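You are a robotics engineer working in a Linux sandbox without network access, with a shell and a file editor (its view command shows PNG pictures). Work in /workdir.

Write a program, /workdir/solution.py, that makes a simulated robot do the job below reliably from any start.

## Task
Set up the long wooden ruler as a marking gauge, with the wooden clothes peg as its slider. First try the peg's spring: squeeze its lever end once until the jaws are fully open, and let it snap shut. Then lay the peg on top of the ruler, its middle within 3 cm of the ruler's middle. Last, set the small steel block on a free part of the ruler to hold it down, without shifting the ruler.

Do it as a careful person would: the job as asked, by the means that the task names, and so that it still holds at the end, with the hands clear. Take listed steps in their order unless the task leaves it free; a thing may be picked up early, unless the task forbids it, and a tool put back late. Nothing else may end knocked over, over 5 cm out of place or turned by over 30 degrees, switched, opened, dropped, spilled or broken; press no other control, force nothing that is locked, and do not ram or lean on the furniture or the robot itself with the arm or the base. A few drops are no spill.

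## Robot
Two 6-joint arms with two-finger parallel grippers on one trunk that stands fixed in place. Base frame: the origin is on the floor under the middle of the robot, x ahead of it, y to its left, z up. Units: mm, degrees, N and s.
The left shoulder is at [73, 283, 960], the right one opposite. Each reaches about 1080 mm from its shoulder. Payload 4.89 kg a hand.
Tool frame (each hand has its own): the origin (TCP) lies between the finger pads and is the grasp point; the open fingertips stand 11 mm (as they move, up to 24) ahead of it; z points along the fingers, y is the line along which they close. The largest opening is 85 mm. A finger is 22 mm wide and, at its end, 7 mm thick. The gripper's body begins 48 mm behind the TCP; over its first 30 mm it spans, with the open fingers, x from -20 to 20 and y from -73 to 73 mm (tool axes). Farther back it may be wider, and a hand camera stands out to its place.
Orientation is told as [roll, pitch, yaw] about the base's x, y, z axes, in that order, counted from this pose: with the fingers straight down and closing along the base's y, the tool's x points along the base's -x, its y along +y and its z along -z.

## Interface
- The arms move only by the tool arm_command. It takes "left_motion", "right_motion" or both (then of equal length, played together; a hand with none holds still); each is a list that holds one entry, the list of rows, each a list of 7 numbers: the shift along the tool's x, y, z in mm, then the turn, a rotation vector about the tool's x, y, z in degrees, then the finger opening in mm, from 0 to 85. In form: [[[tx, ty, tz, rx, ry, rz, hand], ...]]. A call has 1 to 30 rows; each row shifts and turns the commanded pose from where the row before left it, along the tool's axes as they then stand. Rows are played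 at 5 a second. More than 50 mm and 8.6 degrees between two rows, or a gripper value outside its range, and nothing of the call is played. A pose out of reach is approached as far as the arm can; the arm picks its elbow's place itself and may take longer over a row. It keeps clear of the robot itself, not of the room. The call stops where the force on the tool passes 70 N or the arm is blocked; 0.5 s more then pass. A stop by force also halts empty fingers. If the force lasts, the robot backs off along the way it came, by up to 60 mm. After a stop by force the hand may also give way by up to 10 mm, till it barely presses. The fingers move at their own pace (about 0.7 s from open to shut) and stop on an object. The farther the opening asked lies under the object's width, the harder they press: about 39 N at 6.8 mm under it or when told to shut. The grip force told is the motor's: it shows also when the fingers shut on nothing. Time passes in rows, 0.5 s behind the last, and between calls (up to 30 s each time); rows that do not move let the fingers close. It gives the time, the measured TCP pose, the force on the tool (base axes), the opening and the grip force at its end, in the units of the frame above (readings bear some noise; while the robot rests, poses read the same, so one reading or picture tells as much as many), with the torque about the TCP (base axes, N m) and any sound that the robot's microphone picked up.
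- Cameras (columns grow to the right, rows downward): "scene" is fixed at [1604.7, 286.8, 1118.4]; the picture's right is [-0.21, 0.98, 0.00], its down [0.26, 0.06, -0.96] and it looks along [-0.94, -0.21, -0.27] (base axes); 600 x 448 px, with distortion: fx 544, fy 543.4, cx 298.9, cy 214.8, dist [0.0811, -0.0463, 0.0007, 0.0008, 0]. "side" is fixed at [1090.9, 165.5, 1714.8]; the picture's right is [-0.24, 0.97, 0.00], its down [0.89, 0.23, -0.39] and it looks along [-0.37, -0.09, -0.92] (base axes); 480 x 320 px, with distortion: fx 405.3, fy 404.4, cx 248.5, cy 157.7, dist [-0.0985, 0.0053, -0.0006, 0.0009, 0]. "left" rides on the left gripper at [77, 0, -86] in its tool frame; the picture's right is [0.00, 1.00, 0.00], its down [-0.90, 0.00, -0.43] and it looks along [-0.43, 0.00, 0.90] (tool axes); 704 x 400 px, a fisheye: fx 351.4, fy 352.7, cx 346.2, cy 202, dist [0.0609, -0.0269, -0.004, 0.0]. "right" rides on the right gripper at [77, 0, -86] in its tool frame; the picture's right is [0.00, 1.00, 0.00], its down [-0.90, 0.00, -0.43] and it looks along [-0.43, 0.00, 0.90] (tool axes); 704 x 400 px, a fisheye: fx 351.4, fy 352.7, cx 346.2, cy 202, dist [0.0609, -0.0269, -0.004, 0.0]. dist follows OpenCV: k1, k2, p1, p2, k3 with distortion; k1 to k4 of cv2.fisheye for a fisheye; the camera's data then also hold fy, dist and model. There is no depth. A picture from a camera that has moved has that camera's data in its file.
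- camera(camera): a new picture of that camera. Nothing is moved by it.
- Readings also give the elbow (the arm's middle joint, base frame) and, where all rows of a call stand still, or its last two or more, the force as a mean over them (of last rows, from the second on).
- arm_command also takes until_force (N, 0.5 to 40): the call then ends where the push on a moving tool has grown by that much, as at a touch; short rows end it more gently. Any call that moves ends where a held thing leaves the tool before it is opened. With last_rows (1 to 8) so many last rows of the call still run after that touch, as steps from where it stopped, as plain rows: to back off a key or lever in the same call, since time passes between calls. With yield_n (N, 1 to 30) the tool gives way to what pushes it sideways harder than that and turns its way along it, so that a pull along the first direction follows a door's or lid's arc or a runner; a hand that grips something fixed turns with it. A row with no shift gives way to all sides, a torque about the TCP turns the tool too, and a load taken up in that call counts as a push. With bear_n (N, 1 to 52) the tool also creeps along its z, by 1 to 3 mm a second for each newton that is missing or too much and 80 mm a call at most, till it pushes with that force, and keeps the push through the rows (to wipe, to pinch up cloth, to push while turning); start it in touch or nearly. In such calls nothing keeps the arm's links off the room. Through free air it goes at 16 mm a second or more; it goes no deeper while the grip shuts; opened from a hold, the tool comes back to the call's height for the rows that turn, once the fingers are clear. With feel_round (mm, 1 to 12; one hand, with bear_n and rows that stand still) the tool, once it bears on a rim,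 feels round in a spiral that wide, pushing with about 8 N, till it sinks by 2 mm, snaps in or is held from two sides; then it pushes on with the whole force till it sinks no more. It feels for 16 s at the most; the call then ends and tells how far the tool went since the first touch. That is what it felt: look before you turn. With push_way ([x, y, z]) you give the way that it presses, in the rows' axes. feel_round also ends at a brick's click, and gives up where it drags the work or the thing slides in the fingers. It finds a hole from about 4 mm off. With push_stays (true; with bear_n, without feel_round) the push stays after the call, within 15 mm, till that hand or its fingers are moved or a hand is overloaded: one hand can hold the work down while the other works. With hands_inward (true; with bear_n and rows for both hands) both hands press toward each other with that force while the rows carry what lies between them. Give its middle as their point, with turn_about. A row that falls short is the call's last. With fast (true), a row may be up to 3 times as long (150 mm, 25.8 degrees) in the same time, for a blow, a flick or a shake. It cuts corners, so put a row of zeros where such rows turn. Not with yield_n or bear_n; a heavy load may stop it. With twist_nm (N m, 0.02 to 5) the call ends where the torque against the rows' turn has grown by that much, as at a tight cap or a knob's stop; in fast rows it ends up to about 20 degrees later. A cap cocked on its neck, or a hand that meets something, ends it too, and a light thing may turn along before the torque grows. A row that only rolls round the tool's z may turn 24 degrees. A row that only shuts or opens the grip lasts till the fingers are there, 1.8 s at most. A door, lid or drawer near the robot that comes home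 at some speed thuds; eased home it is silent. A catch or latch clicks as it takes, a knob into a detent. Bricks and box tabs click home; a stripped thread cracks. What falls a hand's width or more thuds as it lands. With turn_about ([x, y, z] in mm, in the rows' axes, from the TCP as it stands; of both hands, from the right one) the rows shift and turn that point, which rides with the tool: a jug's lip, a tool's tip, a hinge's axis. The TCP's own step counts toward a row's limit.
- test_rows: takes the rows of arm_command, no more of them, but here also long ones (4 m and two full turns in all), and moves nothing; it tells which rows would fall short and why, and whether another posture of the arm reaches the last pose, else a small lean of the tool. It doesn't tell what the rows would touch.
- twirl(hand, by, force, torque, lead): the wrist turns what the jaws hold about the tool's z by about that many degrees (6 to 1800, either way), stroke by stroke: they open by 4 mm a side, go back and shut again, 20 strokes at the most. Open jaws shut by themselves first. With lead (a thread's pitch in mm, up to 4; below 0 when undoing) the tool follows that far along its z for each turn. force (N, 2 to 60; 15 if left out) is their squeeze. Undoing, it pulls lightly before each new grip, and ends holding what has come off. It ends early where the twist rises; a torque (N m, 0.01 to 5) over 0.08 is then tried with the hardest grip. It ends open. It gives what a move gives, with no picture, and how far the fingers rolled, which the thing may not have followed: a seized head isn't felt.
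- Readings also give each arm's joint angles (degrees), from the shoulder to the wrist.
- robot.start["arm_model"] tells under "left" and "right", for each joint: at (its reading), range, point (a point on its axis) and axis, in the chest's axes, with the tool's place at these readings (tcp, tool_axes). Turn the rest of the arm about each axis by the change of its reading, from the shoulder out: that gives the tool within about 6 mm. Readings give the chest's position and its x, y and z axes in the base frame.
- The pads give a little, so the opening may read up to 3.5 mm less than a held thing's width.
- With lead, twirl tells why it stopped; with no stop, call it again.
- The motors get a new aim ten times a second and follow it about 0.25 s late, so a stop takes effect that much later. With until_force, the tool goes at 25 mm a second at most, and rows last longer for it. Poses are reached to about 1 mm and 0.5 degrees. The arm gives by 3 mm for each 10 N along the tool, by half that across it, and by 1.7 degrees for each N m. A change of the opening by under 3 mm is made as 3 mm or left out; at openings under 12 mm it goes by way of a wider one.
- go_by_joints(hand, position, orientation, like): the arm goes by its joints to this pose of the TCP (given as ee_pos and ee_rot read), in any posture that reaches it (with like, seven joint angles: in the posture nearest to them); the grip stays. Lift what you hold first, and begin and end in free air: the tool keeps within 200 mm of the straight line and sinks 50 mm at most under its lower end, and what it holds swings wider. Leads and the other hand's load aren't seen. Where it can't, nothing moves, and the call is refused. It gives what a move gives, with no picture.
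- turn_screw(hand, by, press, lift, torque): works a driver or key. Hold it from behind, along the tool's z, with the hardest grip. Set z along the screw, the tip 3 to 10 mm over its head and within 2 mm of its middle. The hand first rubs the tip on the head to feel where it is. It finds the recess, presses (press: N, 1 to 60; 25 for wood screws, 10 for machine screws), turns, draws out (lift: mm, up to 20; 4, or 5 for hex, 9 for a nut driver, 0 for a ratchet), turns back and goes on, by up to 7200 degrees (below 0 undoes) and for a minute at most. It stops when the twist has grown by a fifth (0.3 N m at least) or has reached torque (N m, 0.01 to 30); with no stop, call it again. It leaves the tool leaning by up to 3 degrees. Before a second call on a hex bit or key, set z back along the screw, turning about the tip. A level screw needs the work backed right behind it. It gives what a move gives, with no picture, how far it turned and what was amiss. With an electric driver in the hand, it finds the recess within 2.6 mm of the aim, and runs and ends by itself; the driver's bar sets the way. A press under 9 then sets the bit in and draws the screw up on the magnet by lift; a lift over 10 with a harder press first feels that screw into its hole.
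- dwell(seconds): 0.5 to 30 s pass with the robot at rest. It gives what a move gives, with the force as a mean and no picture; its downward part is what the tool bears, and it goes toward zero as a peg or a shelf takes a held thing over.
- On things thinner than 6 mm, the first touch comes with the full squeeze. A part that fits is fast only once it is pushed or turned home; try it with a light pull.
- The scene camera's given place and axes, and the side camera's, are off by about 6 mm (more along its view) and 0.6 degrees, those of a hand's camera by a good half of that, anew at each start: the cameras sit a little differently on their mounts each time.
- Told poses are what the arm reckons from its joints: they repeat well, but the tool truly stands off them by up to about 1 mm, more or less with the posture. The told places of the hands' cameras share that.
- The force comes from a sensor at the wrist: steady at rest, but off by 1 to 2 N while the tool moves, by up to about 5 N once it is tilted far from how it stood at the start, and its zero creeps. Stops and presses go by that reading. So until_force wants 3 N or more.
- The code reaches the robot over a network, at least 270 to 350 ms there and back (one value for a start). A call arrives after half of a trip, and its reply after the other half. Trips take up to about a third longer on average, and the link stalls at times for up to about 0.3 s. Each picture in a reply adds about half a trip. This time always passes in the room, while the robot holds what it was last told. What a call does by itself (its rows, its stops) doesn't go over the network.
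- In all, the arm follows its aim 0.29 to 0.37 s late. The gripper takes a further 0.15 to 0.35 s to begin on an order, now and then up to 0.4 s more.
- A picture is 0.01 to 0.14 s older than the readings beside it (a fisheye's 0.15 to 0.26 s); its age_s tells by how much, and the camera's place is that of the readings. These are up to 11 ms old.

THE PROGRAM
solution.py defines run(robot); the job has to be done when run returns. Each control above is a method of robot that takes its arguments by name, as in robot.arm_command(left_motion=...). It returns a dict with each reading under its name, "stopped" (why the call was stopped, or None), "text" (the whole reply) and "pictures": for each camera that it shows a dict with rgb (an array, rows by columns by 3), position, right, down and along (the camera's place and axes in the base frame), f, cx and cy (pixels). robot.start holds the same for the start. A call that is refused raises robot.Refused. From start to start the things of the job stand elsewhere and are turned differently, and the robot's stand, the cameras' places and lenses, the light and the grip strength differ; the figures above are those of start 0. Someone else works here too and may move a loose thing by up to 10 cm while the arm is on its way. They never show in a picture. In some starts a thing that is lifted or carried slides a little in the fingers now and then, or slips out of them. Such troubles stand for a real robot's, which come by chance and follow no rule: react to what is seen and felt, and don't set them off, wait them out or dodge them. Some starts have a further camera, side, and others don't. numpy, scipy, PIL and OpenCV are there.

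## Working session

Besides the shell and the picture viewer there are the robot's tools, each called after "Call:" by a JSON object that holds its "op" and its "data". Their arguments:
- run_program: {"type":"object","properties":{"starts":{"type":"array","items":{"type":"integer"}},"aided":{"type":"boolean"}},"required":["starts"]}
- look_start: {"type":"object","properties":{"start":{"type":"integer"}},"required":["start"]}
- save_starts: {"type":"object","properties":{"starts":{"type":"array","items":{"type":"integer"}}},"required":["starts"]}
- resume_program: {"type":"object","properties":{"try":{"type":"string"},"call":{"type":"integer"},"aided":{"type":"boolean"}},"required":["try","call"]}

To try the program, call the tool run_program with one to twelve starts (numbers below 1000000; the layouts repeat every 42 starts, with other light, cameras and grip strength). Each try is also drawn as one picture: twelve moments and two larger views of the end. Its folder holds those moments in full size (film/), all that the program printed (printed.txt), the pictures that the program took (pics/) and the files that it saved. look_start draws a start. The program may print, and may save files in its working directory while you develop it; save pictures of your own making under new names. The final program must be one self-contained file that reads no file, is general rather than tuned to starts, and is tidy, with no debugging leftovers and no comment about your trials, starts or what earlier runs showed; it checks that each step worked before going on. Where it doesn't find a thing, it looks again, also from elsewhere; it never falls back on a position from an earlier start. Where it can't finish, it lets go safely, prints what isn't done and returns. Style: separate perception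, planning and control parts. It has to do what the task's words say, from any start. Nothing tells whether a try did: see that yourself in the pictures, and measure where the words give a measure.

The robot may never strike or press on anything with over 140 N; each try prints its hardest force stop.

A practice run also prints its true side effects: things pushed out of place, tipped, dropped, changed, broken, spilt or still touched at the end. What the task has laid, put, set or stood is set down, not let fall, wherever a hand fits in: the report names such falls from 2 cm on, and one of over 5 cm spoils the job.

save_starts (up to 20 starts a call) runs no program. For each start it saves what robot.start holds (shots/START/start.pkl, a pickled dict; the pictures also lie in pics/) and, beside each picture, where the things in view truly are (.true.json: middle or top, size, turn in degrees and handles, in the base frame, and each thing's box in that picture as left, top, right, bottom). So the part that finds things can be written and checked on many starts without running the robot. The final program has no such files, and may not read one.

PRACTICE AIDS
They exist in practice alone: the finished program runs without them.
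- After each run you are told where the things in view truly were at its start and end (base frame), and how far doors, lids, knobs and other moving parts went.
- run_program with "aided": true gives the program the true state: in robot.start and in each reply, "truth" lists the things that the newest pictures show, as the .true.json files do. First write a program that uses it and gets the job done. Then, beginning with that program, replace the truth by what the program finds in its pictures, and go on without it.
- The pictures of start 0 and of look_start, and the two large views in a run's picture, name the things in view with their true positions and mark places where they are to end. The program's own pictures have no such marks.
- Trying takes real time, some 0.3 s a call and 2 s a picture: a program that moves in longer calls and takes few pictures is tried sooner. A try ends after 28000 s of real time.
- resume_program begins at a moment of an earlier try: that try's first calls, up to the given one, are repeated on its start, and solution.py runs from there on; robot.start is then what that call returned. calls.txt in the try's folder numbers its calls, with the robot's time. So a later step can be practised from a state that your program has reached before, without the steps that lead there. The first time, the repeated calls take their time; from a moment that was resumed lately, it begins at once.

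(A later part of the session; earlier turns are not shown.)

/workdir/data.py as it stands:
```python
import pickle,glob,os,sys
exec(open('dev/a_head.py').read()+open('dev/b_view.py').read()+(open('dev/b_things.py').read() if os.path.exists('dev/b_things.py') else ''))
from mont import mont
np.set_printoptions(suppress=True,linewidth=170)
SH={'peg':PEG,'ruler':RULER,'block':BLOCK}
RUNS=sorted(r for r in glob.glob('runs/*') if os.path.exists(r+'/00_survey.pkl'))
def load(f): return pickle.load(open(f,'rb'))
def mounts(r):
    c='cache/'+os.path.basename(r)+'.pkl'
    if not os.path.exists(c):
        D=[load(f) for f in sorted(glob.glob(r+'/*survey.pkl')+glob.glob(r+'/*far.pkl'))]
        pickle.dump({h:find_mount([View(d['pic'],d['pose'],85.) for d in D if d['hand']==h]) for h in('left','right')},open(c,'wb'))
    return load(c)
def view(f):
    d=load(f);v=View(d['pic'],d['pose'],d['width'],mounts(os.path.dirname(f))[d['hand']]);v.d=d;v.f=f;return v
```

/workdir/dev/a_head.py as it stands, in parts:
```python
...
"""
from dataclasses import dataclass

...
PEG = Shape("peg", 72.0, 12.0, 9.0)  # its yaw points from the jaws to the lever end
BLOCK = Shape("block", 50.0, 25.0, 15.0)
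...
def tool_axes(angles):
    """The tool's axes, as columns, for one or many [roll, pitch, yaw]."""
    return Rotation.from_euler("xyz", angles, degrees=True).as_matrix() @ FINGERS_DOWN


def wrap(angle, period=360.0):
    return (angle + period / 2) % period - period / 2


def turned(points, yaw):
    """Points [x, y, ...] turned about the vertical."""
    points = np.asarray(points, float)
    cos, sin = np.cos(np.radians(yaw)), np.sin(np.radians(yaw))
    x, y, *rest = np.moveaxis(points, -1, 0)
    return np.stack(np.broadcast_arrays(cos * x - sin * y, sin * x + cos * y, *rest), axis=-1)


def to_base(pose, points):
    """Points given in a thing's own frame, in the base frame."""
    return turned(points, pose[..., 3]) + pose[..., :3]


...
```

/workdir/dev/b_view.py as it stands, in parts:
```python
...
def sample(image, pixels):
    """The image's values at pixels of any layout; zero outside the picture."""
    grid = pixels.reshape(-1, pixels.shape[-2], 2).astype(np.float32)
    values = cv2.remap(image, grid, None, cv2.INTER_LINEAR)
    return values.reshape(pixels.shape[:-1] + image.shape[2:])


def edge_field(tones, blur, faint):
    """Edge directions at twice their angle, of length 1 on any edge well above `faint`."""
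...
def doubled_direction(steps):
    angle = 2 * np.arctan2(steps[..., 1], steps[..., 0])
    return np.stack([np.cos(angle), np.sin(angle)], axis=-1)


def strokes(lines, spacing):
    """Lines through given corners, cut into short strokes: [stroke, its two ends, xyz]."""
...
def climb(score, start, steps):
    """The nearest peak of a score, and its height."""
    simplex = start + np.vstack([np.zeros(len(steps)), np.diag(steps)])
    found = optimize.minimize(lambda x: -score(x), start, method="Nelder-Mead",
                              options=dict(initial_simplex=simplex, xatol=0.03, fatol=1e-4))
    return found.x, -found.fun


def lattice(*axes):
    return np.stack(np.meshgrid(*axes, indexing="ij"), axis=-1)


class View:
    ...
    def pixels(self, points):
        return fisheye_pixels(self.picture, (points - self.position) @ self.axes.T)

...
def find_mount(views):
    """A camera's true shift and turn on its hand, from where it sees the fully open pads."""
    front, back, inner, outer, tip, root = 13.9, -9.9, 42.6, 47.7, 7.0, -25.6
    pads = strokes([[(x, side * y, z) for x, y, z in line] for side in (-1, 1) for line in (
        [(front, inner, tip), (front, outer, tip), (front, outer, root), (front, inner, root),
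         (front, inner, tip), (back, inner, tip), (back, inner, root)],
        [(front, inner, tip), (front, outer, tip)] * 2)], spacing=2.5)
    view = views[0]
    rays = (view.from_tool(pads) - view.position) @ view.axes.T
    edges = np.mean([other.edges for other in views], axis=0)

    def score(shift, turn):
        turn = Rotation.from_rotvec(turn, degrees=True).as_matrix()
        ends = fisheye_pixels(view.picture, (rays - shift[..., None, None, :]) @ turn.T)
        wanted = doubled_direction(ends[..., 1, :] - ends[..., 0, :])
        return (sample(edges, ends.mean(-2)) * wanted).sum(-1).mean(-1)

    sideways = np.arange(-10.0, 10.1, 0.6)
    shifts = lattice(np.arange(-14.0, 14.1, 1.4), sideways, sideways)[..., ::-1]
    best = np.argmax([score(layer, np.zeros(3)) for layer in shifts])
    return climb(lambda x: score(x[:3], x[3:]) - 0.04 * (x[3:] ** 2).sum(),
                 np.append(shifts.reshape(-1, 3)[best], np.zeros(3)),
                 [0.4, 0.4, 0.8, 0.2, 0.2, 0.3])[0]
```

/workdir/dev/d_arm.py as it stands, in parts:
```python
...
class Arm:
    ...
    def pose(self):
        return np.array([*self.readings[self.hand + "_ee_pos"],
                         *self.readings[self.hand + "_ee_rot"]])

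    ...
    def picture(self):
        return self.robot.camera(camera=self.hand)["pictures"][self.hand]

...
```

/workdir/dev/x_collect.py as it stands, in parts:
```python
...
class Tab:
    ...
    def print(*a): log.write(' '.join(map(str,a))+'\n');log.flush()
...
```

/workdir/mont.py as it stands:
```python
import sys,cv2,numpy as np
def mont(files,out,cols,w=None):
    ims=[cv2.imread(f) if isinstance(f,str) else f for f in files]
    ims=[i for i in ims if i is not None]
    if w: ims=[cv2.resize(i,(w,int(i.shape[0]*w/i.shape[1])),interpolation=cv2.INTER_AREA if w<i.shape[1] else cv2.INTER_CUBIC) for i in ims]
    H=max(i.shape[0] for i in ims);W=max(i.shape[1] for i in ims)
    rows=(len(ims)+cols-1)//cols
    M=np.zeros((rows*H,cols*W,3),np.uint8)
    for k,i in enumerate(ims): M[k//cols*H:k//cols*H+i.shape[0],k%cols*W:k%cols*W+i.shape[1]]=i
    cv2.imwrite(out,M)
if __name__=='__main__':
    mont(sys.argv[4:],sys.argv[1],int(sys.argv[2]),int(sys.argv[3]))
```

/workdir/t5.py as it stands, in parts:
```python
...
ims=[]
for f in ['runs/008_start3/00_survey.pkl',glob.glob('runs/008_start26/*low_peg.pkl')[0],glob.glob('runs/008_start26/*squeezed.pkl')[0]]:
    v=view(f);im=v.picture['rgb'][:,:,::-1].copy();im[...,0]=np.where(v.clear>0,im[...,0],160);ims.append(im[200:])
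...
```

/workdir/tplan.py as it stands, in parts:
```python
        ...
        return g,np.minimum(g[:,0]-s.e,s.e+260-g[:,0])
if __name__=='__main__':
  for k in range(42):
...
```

View /workdir/v/a.png

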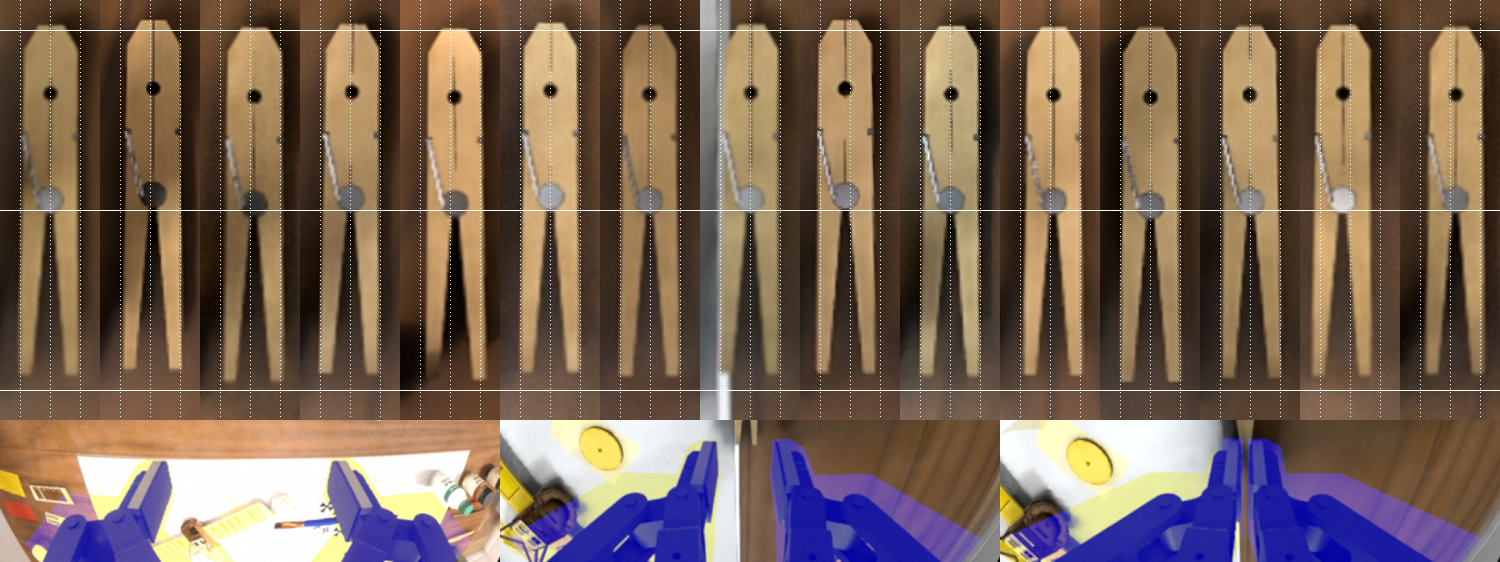

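```bash
cd /workdir; cat > dev/b_things.py <<'E'

def peg_half(side, gape=0.0):
    """The outline of one half of the peg, swung about the spring by half the jaws' gape."""
    outline = [(-36, 0), (-36, 2.7), (-31, 5.6), (36, 6.0), (36, 3.3), (3, 0.8)]
    return turned([(x, side * y, PEG.height) for x, y in outline], -side * gape / 2)


def top_outline(shape):
    """Strokes along the edges of a thing's top face."""
    if shape is PEG:
        return strokes([peg_half(-1), peg_half(1)], spacing=1.5)
    corners = [(x * shape.length / 2, y * shape.width / 2, shape.height)
               for x, y in ((1, -1), (1, 1), (-1, 1), (-1, -1), (1, -1))]
    return np.concatenate([strokes([corners[0:2], corners[2:4]], shape.width / 20),
                           strokes([corners[1:3], corners[3:5]], shape.length / 40)])


def top_points(shape):
    """Points spread over the plain parts of a thing's top face."""
    along, across = np.linspace(-0.45, 0.45, 16), np.linspace(-0.35, 0.35, 4)
    if shape is PEG:
        along, across = np.linspace(-0.42, 0.2, 16), [-0.3, 0.3]
    return lattice(along, across, [1.0]).reshape(-1, 3) * [shape.length, shape.width, shape.height]


def edge_match(view, outline):
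    """For strokes in the base frame: how well each lies on an edge, and whether it is in view."""
    ends = view.pixels(outline)
    middles = ends.mean(-2)
    wanted = doubled_direction(ends[..., 1, :] - ends[..., 0, :])
    return (sample(view.edges, middles) * wanted).sum(-1), sample(view.clear, middles)
E
cat > t6.py <<'E'
from data import *
C={k:[] for k in('peg','ruler','block','table','floor')};F=[]
for r in RUNS:
  for f in sorted(glob.glob(r+'/*.pkl')):
    tag=os.path.basename(f)[3:-4]
    if tag.split('_')[0] in('over','stop','squeezed'): continue
    v=view(f)
    for n,sh in SH.items():
        if not(tag in('survey','far') or n in tag or (n=='ruler' and 'after' in tag)): continue
        p=v.d['truth'][n];px=v.pixels(to_base(p,top_points(sh)))
        if sample(v.clear,px).mean()<.99: continue
        C[n].append(np.median(sample(v.tones,px),0))
        O=top_outline(sh)
        x,s=climb(lambda x:np.prod(edge_match(v,to_base(p+[x[0],x[1],0,x[2]],O)),0).mean(),np.zeros(3),[1.,1.,1.])
        if n in tag:
            G=lattice(np.arange(-4,4.1,.5),np.arange(-4,4.1,.5),[0],[0]).reshape(-1,4)
            g=G[np.prod(edge_match(v,to_base((p+G)[:,None,None],O)),0).mean(-1).argmax()]
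            x,s=climb(lambda x:np.prod(edge_match(v,to_base(p+[x[0],x[1],0,x[2]],O)),0).mean(),g[[0,1,3]],[.5,.5,.5])
            F.append((r,v.d['hand'],tag,x,s,p[:3]+[0,0,sh.height],v.position,tool_axes(v.tool_pose[3:])))
    if tag=='survey':
        for n,x in(('table',820),('floor',625)):
            px=v.pixels(np.array([[x,y,760.] for y in range(-400,500,50)]));t=sample(v.tones,px)[sample(v.clear,px)>.99];C[n]+=list(t)
for k,c in C.items(): print(k,len(c),np.percentile(c,[0,2,50,98,100],axis=0).T.round(2).tolist())
pickle.dump(F,open('cache/F.pkl','wb'))
A=[];b=[]
for r,h,tag,x,s,P,c,R in F:
    if s<.4: continue
    d=P-c;M=np.array([[1,0,-d[0]/d[2]],[0,1,-d[1]/d[2]]])@R;A.append(M);b.append(-x[:2])
A=np.vstack(A);b=np.concatenate(b);sol=np.linalg.lstsq(A,b)[0];print('camera correction in tool',sol,'rms before/after',b.std(),(b-A@sol).std(),abs(b-A@sol).max())
for t in sorted({f[2] for f in F}): print(t,np.percentile([f[4] for f in F if f[2]==t],[0,10,50]).round(2))
E
time python3 t6.py
```

```text
peg 182 [[3.94, 4.28, 5.16, 5.54, 5.58], [-0.01, 0.0, 0.17, 0.28, 0.33], [0.0, 0.07, 0.31, 0.42, 0.46]]
ruler 45 [[4.9, 4.96, 5.4, 5.55, 5.56], [-0.02, -0.01, 0.12, 0.26, 0.26], [0.07, 0.07, 0.23, 0.35, 0.35]]
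block 129 [[4.7, 4.78, 5.4, 5.59, 5.59], [-0.09, -0.04, 0.02, 0.08, 0.09], [-0.05, -0.03, 0.0, 0.05, 0.07]]
table 970 [[4.25, 4.35, 4.83, 5.44, 5.58], [-0.02, 0.07, 0.29, 0.4, 0.43], [-0.01, 0.16, 0.32, 0.48, 0.54]]
floor 933 [[4.24, 4.37, 4.78, 5.3, 5.52], [0.02, 0.12, 0.23, 0.31, 0.36], [0.13, 0.17, 0.25, 0.35, 0.39]]
camera correction in tool [-1.12388834  0.19312772 -1.46464929] rms before/after 1.6880275934315403 1.0349548985785446 5.887009533650112
after_block [0.52 0.56 0.7 ]
after_peg [0.71 0.74 0.77]
hover_block [0.48 0.54 0.72]
hover_peg [0.64 0.78 0.83]
low_block [0.4  0.44 0.55]
low_peg [0.68 0.73 0.8 ]
shut_peg [0.7  0.71 0.76]
real	0m20.892s
user	0m19.571s
sys	0m1.400s
```

```bash
cd /workdir; cat > t7.py <<'E'
from data import *
F=[]
for r in RUNS:
  for f in sorted(glob.glob(r+'/*.pkl')):
    tag=os.path.basename(f)[3:-4]
    if tag.split('_')[0] not in('hover','low','shut'): continue
    v=view(f);n=tag.split('_')[1];sh=SH[n];p=v.d['truth'][n];O=top_outline(sh)
    if sample(v.clear,v.pixels(to_base(p,top_points(sh)))).mean()<.99: continue
    G=lattice(np.arange(-4,4.1,.5),np.arange(-4,4.1,.5),[0],[0]).reshape(-1,4)
    g=G[np.prod(edge_match(v,to_base((p+G)[:,None,None],O*[.98,.98,1])),0).mean(-1).argmax()]
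    x,s=climb(lambda x:np.prod(edge_match(v,to_base(p+[x[0],x[1],0,x[2]],O*[1+x[3]/100,1+x[4]/100,1])),0).mean(),np.r_[g[[0,1,3]],-2,-2],[.5,.5,.5,1,2])
    F.append((r,v.d['hand'],tag,x,s,p[:3]+[0,0,sh.height],v.position,tool_axes(v.tool_pose[3:])))
for t in sorted({f[2] for f in F}): print(t,np.percentile([f[4] for f in F if f[2]==t],[0,10,50]).round(2),'scale',np.median([f[3][3:] for f in F if f[2]==t],0).round(1),'h',np.median([f[6][2]-f[5][2] for f in F if f[2]==t]).round())
def solve(F,dz=True):
    A=[];b=[]
    for r,h,tag,x,s,P,c,R in F:
        d=P-c;M=np.array([[1,0,-d[0]/d[2]],[0,1,-d[1]/d[2]]]);A.append(np.c_[M@R,-M[:,2]*dz]);b.append(-x[:2])
    A=np.vstack(A);b=np.concatenate(b);sol=optimize.least_squares(lambda s:A@s-b,np.zeros(4),loss='soft_l1',f_scale=.5).x;return sol.round(2),b.std().round(2),(b-A@sol).std().round(2),abs(b-A@sol).max().round(2)
print(solve(F));print(solve(F,False))
for r in RUNS[::2]:
    for h in('left','right'):
        G=[f for f in F if f[:2]==(r,h)]
        if len(G)>3: print(r,h,solve(G,False)[0],mounts(r)[h].round(1))
E
time python3 t7.py
```

```text
hover_block [0.65 0.7  0.89] scale [-1.8 -2.4] h 164.0
hover_peg [0.67 0.81 0.85] scale [-1.4 -0.7] h 171.0
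low_block [0.54 0.66 0.88] scale [-2.5 -3.8] h 114.0
low_peg [0.75 0.8  0.84] scale [-2.3 -1.8] h 115.0
shut_peg [0.82 0.84 0.87] scale [-2.9 -2.6] h 102.0
(array([-1.02,  0.23, -2.35,  0.02]), np.float64(1.81), np.float64(1.05), np.float64(6.8))
(array([-1.01,  0.23, -2.34,  0.  ]), np.float64(1.81), np.float64(1.05), np.float64(6.8))
runs/007_start10 left [-1.14  0.52 -2.67  0.  ] [ 4.2  0.1  5.4 -0.  -0.   0.5]
runs/007_start10 right [-0.9   0.14 -2.71  0.  ] [ 3.8 -4.   3.9  0.1 -0.   0.3]
runs/007_start9 left [-1.2   0.44 -1.84  0.  ] [-2.4 -2.3  6.2  0.3  0.1  0.3]
runs/007_start9 right [-0.78 -0.42 -1.39  0.  ] [ 0.2 -0.7 -4.4  0.1 -0.   0.2]
runs/008_start21 left [-0.64 -0.25 -3.43  0.  ] [0.6 1.2 5.7 0.1 0.1 0.2]
runs/008_start21 right [-1.21  1.21 -2.08  0.  ] [ 0.9  3.7 -1.9  0.2  0.1 -0. ]
runs/008_start25 right [-0.64  0.54 -2.71  0.  ] [ 0.9 -1.3  0.2  0.1  0.   0.1]
runs/008_start28 left [-2.13  0.59  0.13  0.  ] [-2.3 -1.4  6.3  0.   0.1  0.2]
runs/008_start28 right [-3.89  0.8   8.9   0.  ] [-4.   1.   0.8  0.1 -0.   0. ]
runs/008_start3 left [-2.   -0.03 -1.61  0.  ] [-1.6 -2.6 -4.9 -0.   0.  -0. ]
runs/008_start39 left [-0.61 -0.37 -1.78  0.  ] [-1.1 -3.6 -0.7  0.   0.1 -0. ]
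runs/008_start7 left [ 1.06 -0.42 -7.52  0.  ] [ 3.2 -1.3  0.2  0.   0.1  0.1]
runs/008_start7 right [-0.16  0.09 -3.58  0.  ] [ 0.8 -1.5  5.7  0.2  0.1  0.3]
real	0m9.244s
user	0m8.778s
sys	0m0.656s
```

```bash
cd /workdir; sed -i 's/= 13.9, -9.9, 42.6, 47.7, 7.0, -25.6/= 12.9, -10.9, 42.6, 47.7, 4.4, -28.2/' dev/b_view.py; rm cache/*; cat >> dev/b_things.py <<'E'


def ramp(value, none, full):
    return np.clip((value - none) / (full - none), 0.0, 1.0)


def colour_match(shape, tones):
    """1 where the tones could be the thing's: steel is grey, bare wood yellowish."""
    brightness, redness, yellowness = np.moveaxis(tones, -1, 0)
    if shape is BLOCK:
        return ramp(np.hypot(redness, yellowness), 0.24, 0.13)
    warm = np.maximum(ramp(yellowness, 0.04, 0.12), 0.7 * ramp(brightness, 5.45, 5.55))
    return warm * ramp(yellowness, 0.75, 0.55)


def likeness(view, shape, poses):
    """From 0 to 1, how much the picture looks as if the thing lay at each pose."""
    match, seen = edge_match(view, to_base(poses[..., None, None, :], top_outline(shape)))
    face = view.pixels(to_base(poses[..., None, :], top_points(shape)))
    wrong = (1 - colour_match(shape, sample(view.tones, face))) * sample(view.clear, face)
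    enough = 0.8 * seen.shape[-1]
    return (match * seen).sum(-1) / np.maximum(seen.sum(-1), enough) - wrong.mean(-1)


def refine(view, shape, pose):
    """The best fitting pose close to a given one, and its likeness."""
    unit = np.array([[1, 0, 0, 0], [0, 1, 0, 0], [0, 0, 0, np.degrees(2 / shape.length)]])
    shift, score = climb(lambda x: likeness(view, shape, pose + x @ unit), np.zeros(3), [0.7] * 3)
    return pose + shift @ unit, score


def search(view, shape, level, low, high, grain):
    """Likely poses of a thing lying at that level between two corners, the best first."""
    reach = int(np.hypot(shape.length, shape.width) / 2 / grain) + 2
    xs, ys = (np.arange(a - reach * grain, b + (reach + 1) * grain, grain) for a, b in zip(low, high))
    pixels = view.pixels(lattice(xs, ys, [level + shape.height])[:, :, 0])
    tones = sample(view.tones, pixels)
    seen = cv2.erode(sample(view.clear, pixels), np.ones((7, 7)))[..., None]
    from_above = np.dstack([edge_field(tones, 0.7, 0.025), colour_match(shape, tones) - 1]) * seen

    yaws = np.arange(0.0, 360.0 if shape is PEG else 180.0, np.degrees(3 * grain / shape.length))
    best, best_yaw = np.full((2, len(xs) - 2 * reach, len(ys) - 2 * reach), -1.0)
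    for yaw in yaws:
        outline, face = (turned(p(shape), yaw)[..., :2] / grain for p in (top_outline, top_points))
        cells = [tuple((np.rint(p).astype(int) + reach).T) for p in (outline.mean(1), face)]
        stencil = np.zeros((2 * reach + 1, 2 * reach + 1, 3), np.float32)
        directions = doubled_direction((outline[:, 1] - outline[:, 0])[:, ::-1])
        np.add.at(stencil[..., :2], cells[0], directions / len(outline))
        np.add.at(stencil[..., 2], cells[1], 1 / len(face))
        score = cv2.matchTemplate(from_above, stencil, cv2.TM_CCORR)
        best_yaw[score > best] = yaw
        best = np.maximum(best, score)

    peaks = np.argwhere(best == ndimage.maximum_filter(best, int(shape.width / grain)))
    peaks = peaks[np.argsort(-best[tuple(peaks.T)])[:5]]
    found = [refine(view, shape, np.array([xs[i + reach], ys[j + reach], level, best_yaw[i, j]]))
             for i, j in peaks]
    return sorted(found, key=lambda fit: -fit[1])
E
sed -i 's/^from dataclasses import dataclass/from dataclasses import dataclass\nfrom functools import lru_cache/' dev/a_head.py; sed -i 's/^def top_outline/@lru_cache\ndef top_outline/; s/^def top_points/@lru_cache\ndef top_points/' dev/b_things.py
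cat > t8.py <<'E'
from data import *
import time,multiprocessing as mp
cv2.setNumThreads(1)
def job(r):
    out=[]
    for f in sorted(glob.glob(r+'/0[0-5]*survey.pkl')+glob.glob(r+'/*far.pkl')):
        v=view(f)
        for n,sh in SH.items():
            t=time.time();c=search(v,sh,760.,(600,-560),(1160,700),3. if n=='ruler' else 1.6);out.append((f,n,v.d['truth'][n],c,time.time()-t,edge_match(v,to_base(v.d['truth'][n],top_outline(sh)))[1].mean()))
    return out
if __name__=='__main__':
    with mp.Pool(2) as p: R=p.map(job,RUNS)
    pickle.dump(R,open('cache/R.pkl','wb'))
    for r,o in zip(RUNS,R):
        s=r[14:].ljust(3)
        for n in SH:
            s+=' |';fp=0
            for f,m,p,c,t,vis in o:
                if m!=n: continue
                ok=[np.linalg.norm(q[:2]-p[:2])<8 and abs(wrap(q[3]-p[3],360 if n=='peg' else 180))<8 for q,_ in c]
                s+=' %2.0f'%(100*max([sc for (q,sc),k in zip(c,ok) if k],default=0)) if vis>.5 else '  .'
                fp=max([fp]+[sc for (q,sc) in c if np.linalg.norm(q[:2]-p[:2])>(15 if n!='ruler' else 100)])
            s+=' fp%2.0f'%(100*fp)
        print(s)
    print({n:np.mean([x[4] for o in R for x in o if x[1]==n]).round(2) for n in SH})
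E
export OMP_NUM_THREADS=1 OPENBLAS_NUM_THREADS=1; time python3 t8.py
```

```text
10  | 74 70 79 69 fp58 | 84 86 79  . fp49 | 60  . 58  . fp42
18  | 63  . 67 76 fp57 | 66 73 70  0 fp48 |  .  . 64  . fp48
9   |  . 48  0 61 fp59 | 76  . 55  . fp42 | 84 79 82 78 fp40
20  | 46  .  0  . 64 78 fp58 | 69 80 55 60 70 73 fp56 |  . 42 57  . 48 73 fp53
21  | 47  .  . 68 63 77 fp60 | 81 78  .  . 75 61 fp46 |  .  0  0  . 64 72 fp43
22  |  0  0 76  0  0 76 fp56 |  0  0  .  . 57 59 fp49 | 69 76 82 79 79 81 fp44
25  |  . 64 68 70 66  0 fp59 | 85 82 84 80 82 81 fp46 | 67 54 68 48 49 82 fp41
26  |  .  0 74  0  0 65 fp65 | 85 84  .  .  0 77 fp59 | 77 79 79 73 76 73 fp43
28  | 74 76  . 65 74 69 fp59 | 84 70  .  . 84 73 fp48 | 65  . 71  . 59 72 fp40
29  |  0  . 68  .  0 68 fp59 | 86 85 77 54 65 74 fp49 | 73 79 79 77 55 84 fp43
3   | 67 74  0 72 78  . fp59 | 85 84  .  . 78 61 fp48 | 81 81 79 75 81 78 fp43
32  |  . 69 66 79 74  . fp59 | 83 85 83 81 81 83 fp47 |  . 35 71  0  .  . fp44
39  | 68 69 77 61  0 76 fp59 | 82 82 58 50 80  0 fp44 |  . 43 70  . 41 75 fp46
40  | 45  0 71  0  0 62 fp58 | 82 73  .  0 79 67 fp50 | 73 76 84 75  . 84 fp44
7   | 53  . 68  .  0 74 fp59 | 71 80 59 67 78 73 fp46 | 74 82 84 80 83 65 fp44
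{'peg': np.float64(3.99), 'ruler': np.float64(1.56), 'block': np.float64(1.29)}
real	5m21.867s
user	9m59.269s
sys	0m3.349s
```

```bash
cd /workdir; cat >> data.py <<'E'
def crop(v,sh,p,half=60,n=200,marks=()):
    g=lattice(np.linspace(-half,half,n)+p[0],np.linspace(-half,half,n)+p[1],[p[2]+sh.height])[:,:,0]
    im=sample(v.picture['rgb'],v.pixels(g))[:,:,::-1].copy()
    for q in marks:
        for u in ((to_base(q,top_outline(sh)[::4,0])[:,:2]-p[:2]+half)*(n-1)/2/half).round().astype(int):
            if 0<=u.min() and u.max()<n: im[u[0],u[1]]=(255,0,0)
    return im
def label(im,t): cv2.putText(im,t,(2,12),0,.42,(0,0,0),3);cv2.putText(im,t,(2,12),0,.42,(0,255,0),1);return im
E
cat > t9.py <<'E'
from data import *
R=load('cache/R.pkl');A=[];B=[];C=[]
for o in R:
  for f,m,p,c,t,vis in o:
    ok=[np.linalg.norm(q[:2]-p[:2])<8 and abs(wrap(q[3]-p[3],360 if m=='peg' else 180))<8 for q,_ in c]
    if vis>.5 and not any(ok):
        v=view(f);q,s=refine(v,SH[m],p)
        (A if m=='ruler' else B).append(label(crop(v,SH[m],p,200 if m=='ruler' else 60,marks=[c[0][0]]),f[14:-7]+' %.2f %.2f'%(s,c[0][1])))
    if m=='peg' and not ok[0] and len(C)<8: C.append(label(crop(view(f),PEG,c[0][0],marks=[c[0][0]]),'fp %.2f'%c[0][1]))
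mont((A+B)[:24]+C,'v/a.png',8)
E
python3 t9.py
```

```text
(no output)
```

View /workdir/v/a.png

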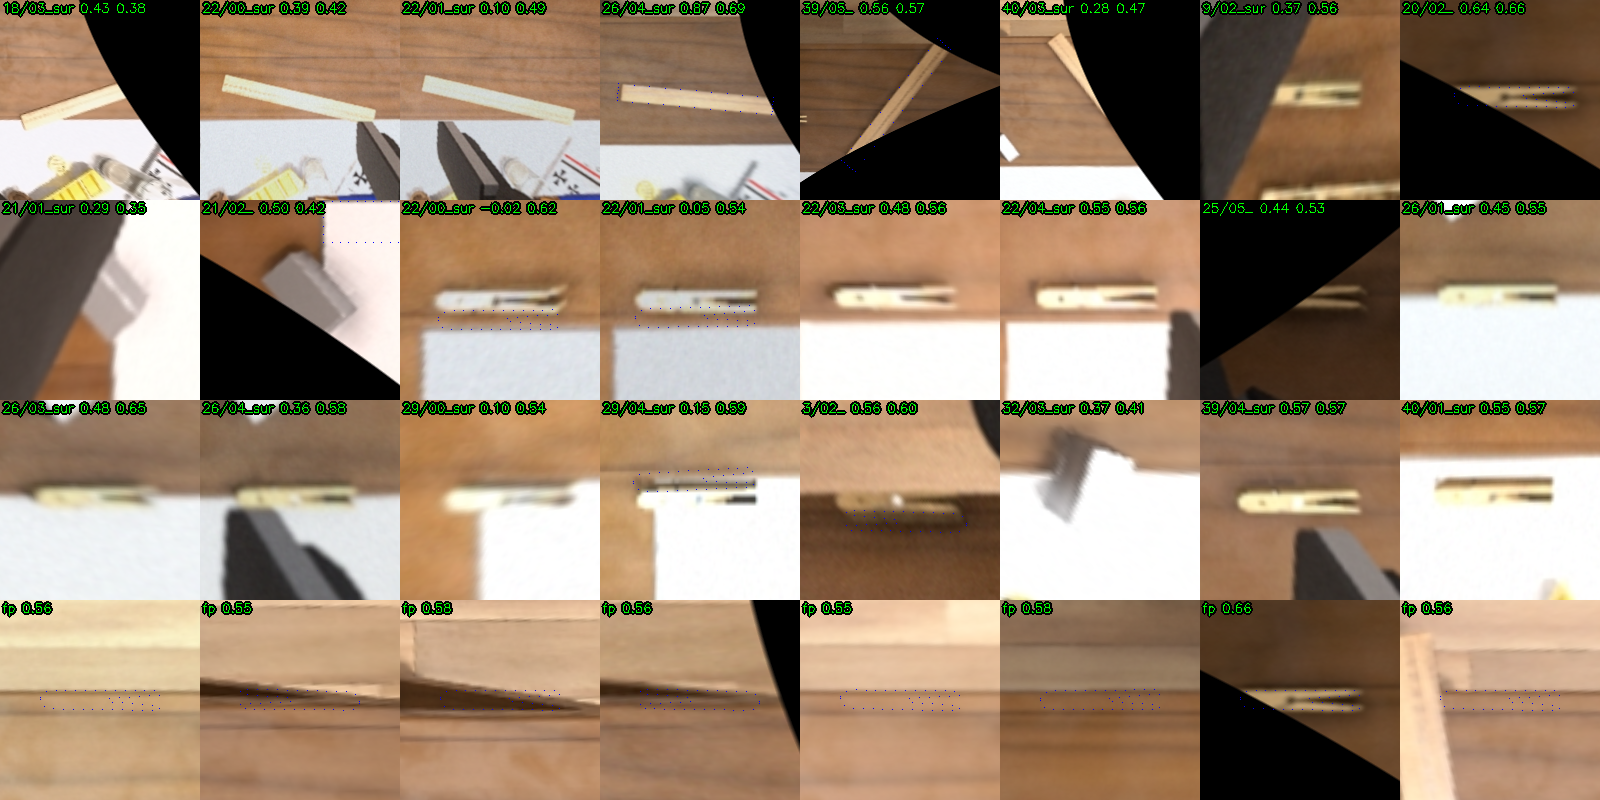

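```bash
cd /workdir && ls . dev && cat dev/a_head.py dev/b_view.py
```

```text
.:
cache
camoff.py
data.py
dev
mont.py
pics
reach.py
runs
shots
solution.py
start0
summ.py
t1.py
t2.py
t3.py
t4.py
t5.py
t6.py
t7.py
t8.py
t9.py
tplan.py
v

dev:
a_head.py
b_things.py
b_view.py
base.py
c_plan.py
d_arm.py
x_collect.py
"""Marking gauge: try the peg's spring, lay the peg on the ruler, weigh the ruler down.

Units are mm, degrees and N in the robot's base frame. A tool pose is
[x, y, z, roll, pitch, yaw]; a thing's pose is [x, y, z of its underside, yaw of its length].
"""
from dataclasses import dataclass
from functools import lru_cache

import cv2
import numpy as np
from scipy import ndimage, optimize
from scipy.spatial.transform import Rotation


# ======================================================================================
# What is known beforehand: the things and the gripper
# ======================================================================================

@dataclass(frozen=True)
class Shape:
    name: str
    length: float
    width: float
    height: float


RULER = Shape("ruler", 312.0, 34.0, 3.0)
PEG = Shape("peg", 72.0, 12.0, 9.0)  # its yaw points from the jaws to the lever end
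BLOCK = Shape("block", 50.0, 25.0, 15.0)

FULL_OPENING = 85.0
FINGER_WIDTH = 22.0
FINGER_THICKNESS = 7.0
FINGERS_DOWN = np.diag([-1.0, 1.0, -1.0])


def fingertip_reach(opening):
    """How far the fingertips stand ahead of the TCP; they swing on an arc as they close."""
    return np.sqrt(57.15 ** 2 - (opening / 2 - 6.3) ** 2) - 32.9


def tool_axes(angles):
    """The tool's axes, as columns, for one or many [roll, pitch, yaw]."""
    return Rotation.from_euler("xyz", angles, degrees=True).as_matrix() @ FINGERS_DOWN


def wrap(angle, period=360.0):
    return (angle + period / 2) % period - period / 2


def turned(points, yaw):
    """Points [x, y, ...] turned about the vertical."""
    points = np.asarray(points, float)
    cos, sin = np.cos(np.radians(yaw)), np.sin(np.radians(yaw))
    x, y, *rest = np.moveaxis(points, -1, 0)
    return np.stack(np.broadcast_arrays(cos * x - sin * y, sin * x + cos * y, *rest), axis=-1)


def to_base(pose, points):
    """Points given in a thing's own frame, in the base frame."""
    return turned(points, pose[..., 3]) + pose[..., :3]


def to_thing(pose, points):
    """The [x, y] of base frame points in a thing's own frame."""
    return turned(np.asarray(points)[..., :2] - pose[:2], -pose[3])


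def distance_to(shape, pose, points):
    """Level distance from points to a thing's footprint."""
    beyond = np.abs(to_thing(pose, points)) - [shape.length / 2, shape.width / 2]
    return np.linalg.norm(np.maximum(beyond, 0.0), axis=-1)


class Unfinished(Exception):
    """The job cannot go on."""


# ======================================================================================
# Perception
# ======================================================================================

def fisheye_pixels(picture, rays):
    """Where rays, given in the camera's axes, fall in the picture."""
    off_axis = np.maximum(np.hypot(rays[..., 0], rays[..., 1]), 1e-9)
    angle = np.minimum(np.arctan2(off_axis, rays[..., 2]), 1.4)
    bent = angle * np.polyval([*picture["dist"][::-1], 1.0], angle ** 2) / off_axis
    focal, centre = [picture["f"], picture["fy"]], [picture["cx"], picture["cy"]]
    return rays[..., :2] * bent[..., None] * focal + centre


def sample(image, pixels):
    """The image's values at pixels of any layout; zero outside the picture."""
    grid = pixels.reshape(-1, pixels.shape[-2], 2).astype(np.float32)
    values = cv2.remap(image, grid, None, cv2.INTER_LINEAR)
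    return values.reshape(pixels.shape[:-1] + image.shape[2:])


def edge_field(tones, blur, faint):
    """Edge directions at twice their angle, of length 1 on any edge well above `faint`."""
    smooth = cv2.GaussianBlur(tones, (0, 0), blur)
    across = cv2.Sobel(smooth, cv2.CV_32F, 1, 0, scale=1 / 8)
    down = cv2.Sobel(smooth, cv2.CV_32F, 0, 1, scale=1 / 8)
    strongest = cv2.dilate((across ** 2 + down ** 2).sum(-1), np.ones((3, 3)))
    doubled = np.dstack([(down ** 2 - across ** 2).sum(-1), (-2 * across * down).sum(-1)])
    return doubled / (strongest + faint ** 2)[..., None]


def doubled_direction(steps):
    angle = 2 * np.arctan2(steps[..., 1], steps[..., 0])
    return np.stack([np.cos(angle), np.sin(angle)], axis=-1)


def strokes(lines, spacing):
    """Lines through given corners, cut into short strokes: [stroke, its two ends, xyz]."""
    pieces = []
    for corners in lines:
        for start, end in zip(np.array(corners, float), np.array(corners[1:], float)):
            points = np.linspace(start, end, max(round(np.linalg.norm(end - start) / spacing), 1) + 1)
            pieces.append(np.stack([points[:-1], points[1:]], axis=1))
    return np.concatenate(pieces)


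def tones_of(rgb):
    """Logarithmic brightness, redness and yellowness: only the first changes in a shadow."""
    red, green, blue = np.moveaxis(np.log(rgb.astype(np.float32) + 12.0), -1, 0)
    return np.dstack([(red + green + blue) / 3, red - green, green - blue])


def climb(score, start, steps):
    """The nearest peak of a score, and its height."""
    simplex = start + np.vstack([np.zeros(len(steps)), np.diag(steps)])
    found = optimize.minimize(lambda x: -score(x), start, method="Nelder-Mead",
                              options=dict(initial_simplex=simplex, xatol=0.03, fatol=1e-4))
    return found.x, -found.fun


def lattice(*axes):
    return np.stack(np.meshgrid(*axes, indexing="ij"), axis=-1)


class View:
    """A hand camera's picture. `mount` is the camera's shift and turn from its told place."""

    def __init__(self, picture, tool_pose, opening, mount=(0.0,) * 6):
        self.picture, self.tool_pose, self.opening = picture, tool_pose, opening
        told_axes = np.array([picture["right"], picture["down"], picture["along"]])
        self.position = picture["position"] + mount[:3] @ told_axes
        self.axes = Rotation.from_rotvec(mount[3:], degrees=True).as_matrix() @ told_axes
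        self.tones = tones_of(picture["rgb"])
        self.edges = edge_field(self.tones, blur=1.0, faint=0.018)
        self.clear = self._past_the_fingers()

    def pixels(self, points):
        return fisheye_pixels(self.picture, (points - self.position) @ self.axes.T)

    def from_tool(self, points):
        return np.asarray(points) @ tool_axes(self.tool_pose[3:]).T + self.tool_pose[:3]

    def _past_the_fingers(self):
        """1 where the picture shows the room, 0 where it shows the gripper."""
        clear = np.ones(self.tones.shape[:2], np.float32)
        pad, tip = self.opening / 2, fingertip_reach(self.opening)
        finger = [(12, pad - 1, tip + 1), (12, pad + 8, tip + 1), (9, pad + 15, tip - 2),
                  (12, pad - 1, tip - 38), (9, pad + 15, tip - 38)]
        knuckle = [(18, pad - 1, tip - 36), (18, pad + 34, tip - 37), (20, 75, -56), (20, 12, -56)]
        for part in (finger, knuckle):
            for side in (-1, 1):
                corners = [[face * x, side * y, z] for x, y, z in part for face in (-1, 1)]
                hull = cv2.convexHull(self.pixels(self.from_tool(corners)).astype(np.int32))
                cv2.fillConvexPoly(clear, hull, 0.0)
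        return clear


def find_mount(views):
    """A camera's true shift and turn on its hand, from where it sees the fully open pads."""
    front, back, inner, outer, tip, root = 12.9, -10.9, 42.6, 47.7, 4.4, -28.2
    pads = strokes([[(x, side * y, z) for x, y, z in line] for side in (-1, 1) for line in (
        [(front, inner, tip), (front, outer, tip), (front, outer, root), (front, inner, root),
         (front, inner, tip), (back, inner, tip), (back, inner, root)],
        [(front, inner, tip), (front, outer, tip)] * 2)], spacing=2.5)
    view = views[0]
    rays = (view.from_tool(pads) - view.position) @ view.axes.T
    edges = np.mean([other.edges for other in views], axis=0)

    def score(shift, turn):
        turn = Rotation.from_rotvec(turn, degrees=True).as_matrix()
        ends = fisheye_pixels(view.picture, (rays - shift[..., None, None, :]) @ turn.T)
        wanted = doubled_direction(ends[..., 1, :] - ends[..., 0, :])
        return (sample(edges, ends.mean(-2)) * wanted).sum(-1).mean(-1)

    sideways = np.arange(-10.0, 10.1, 0.6)
    shifts = lattice(np.arange(-14.0, 14.1, 1.4), sideways, sideways)[..., ::-1]
    best = np.argmax([score(layer, np.zeros(3)) for layer in shifts])
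    return climb(lambda x: score(x[:3], x[3:]) - 0.04 * (x[3:] ** 2).sum(),
                 np.append(shifts.reshape(-1, 3)[best], np.zeros(3)),
                 [0.4, 0.4, 0.8, 0.2, 0.2, 0.3])[0]
```

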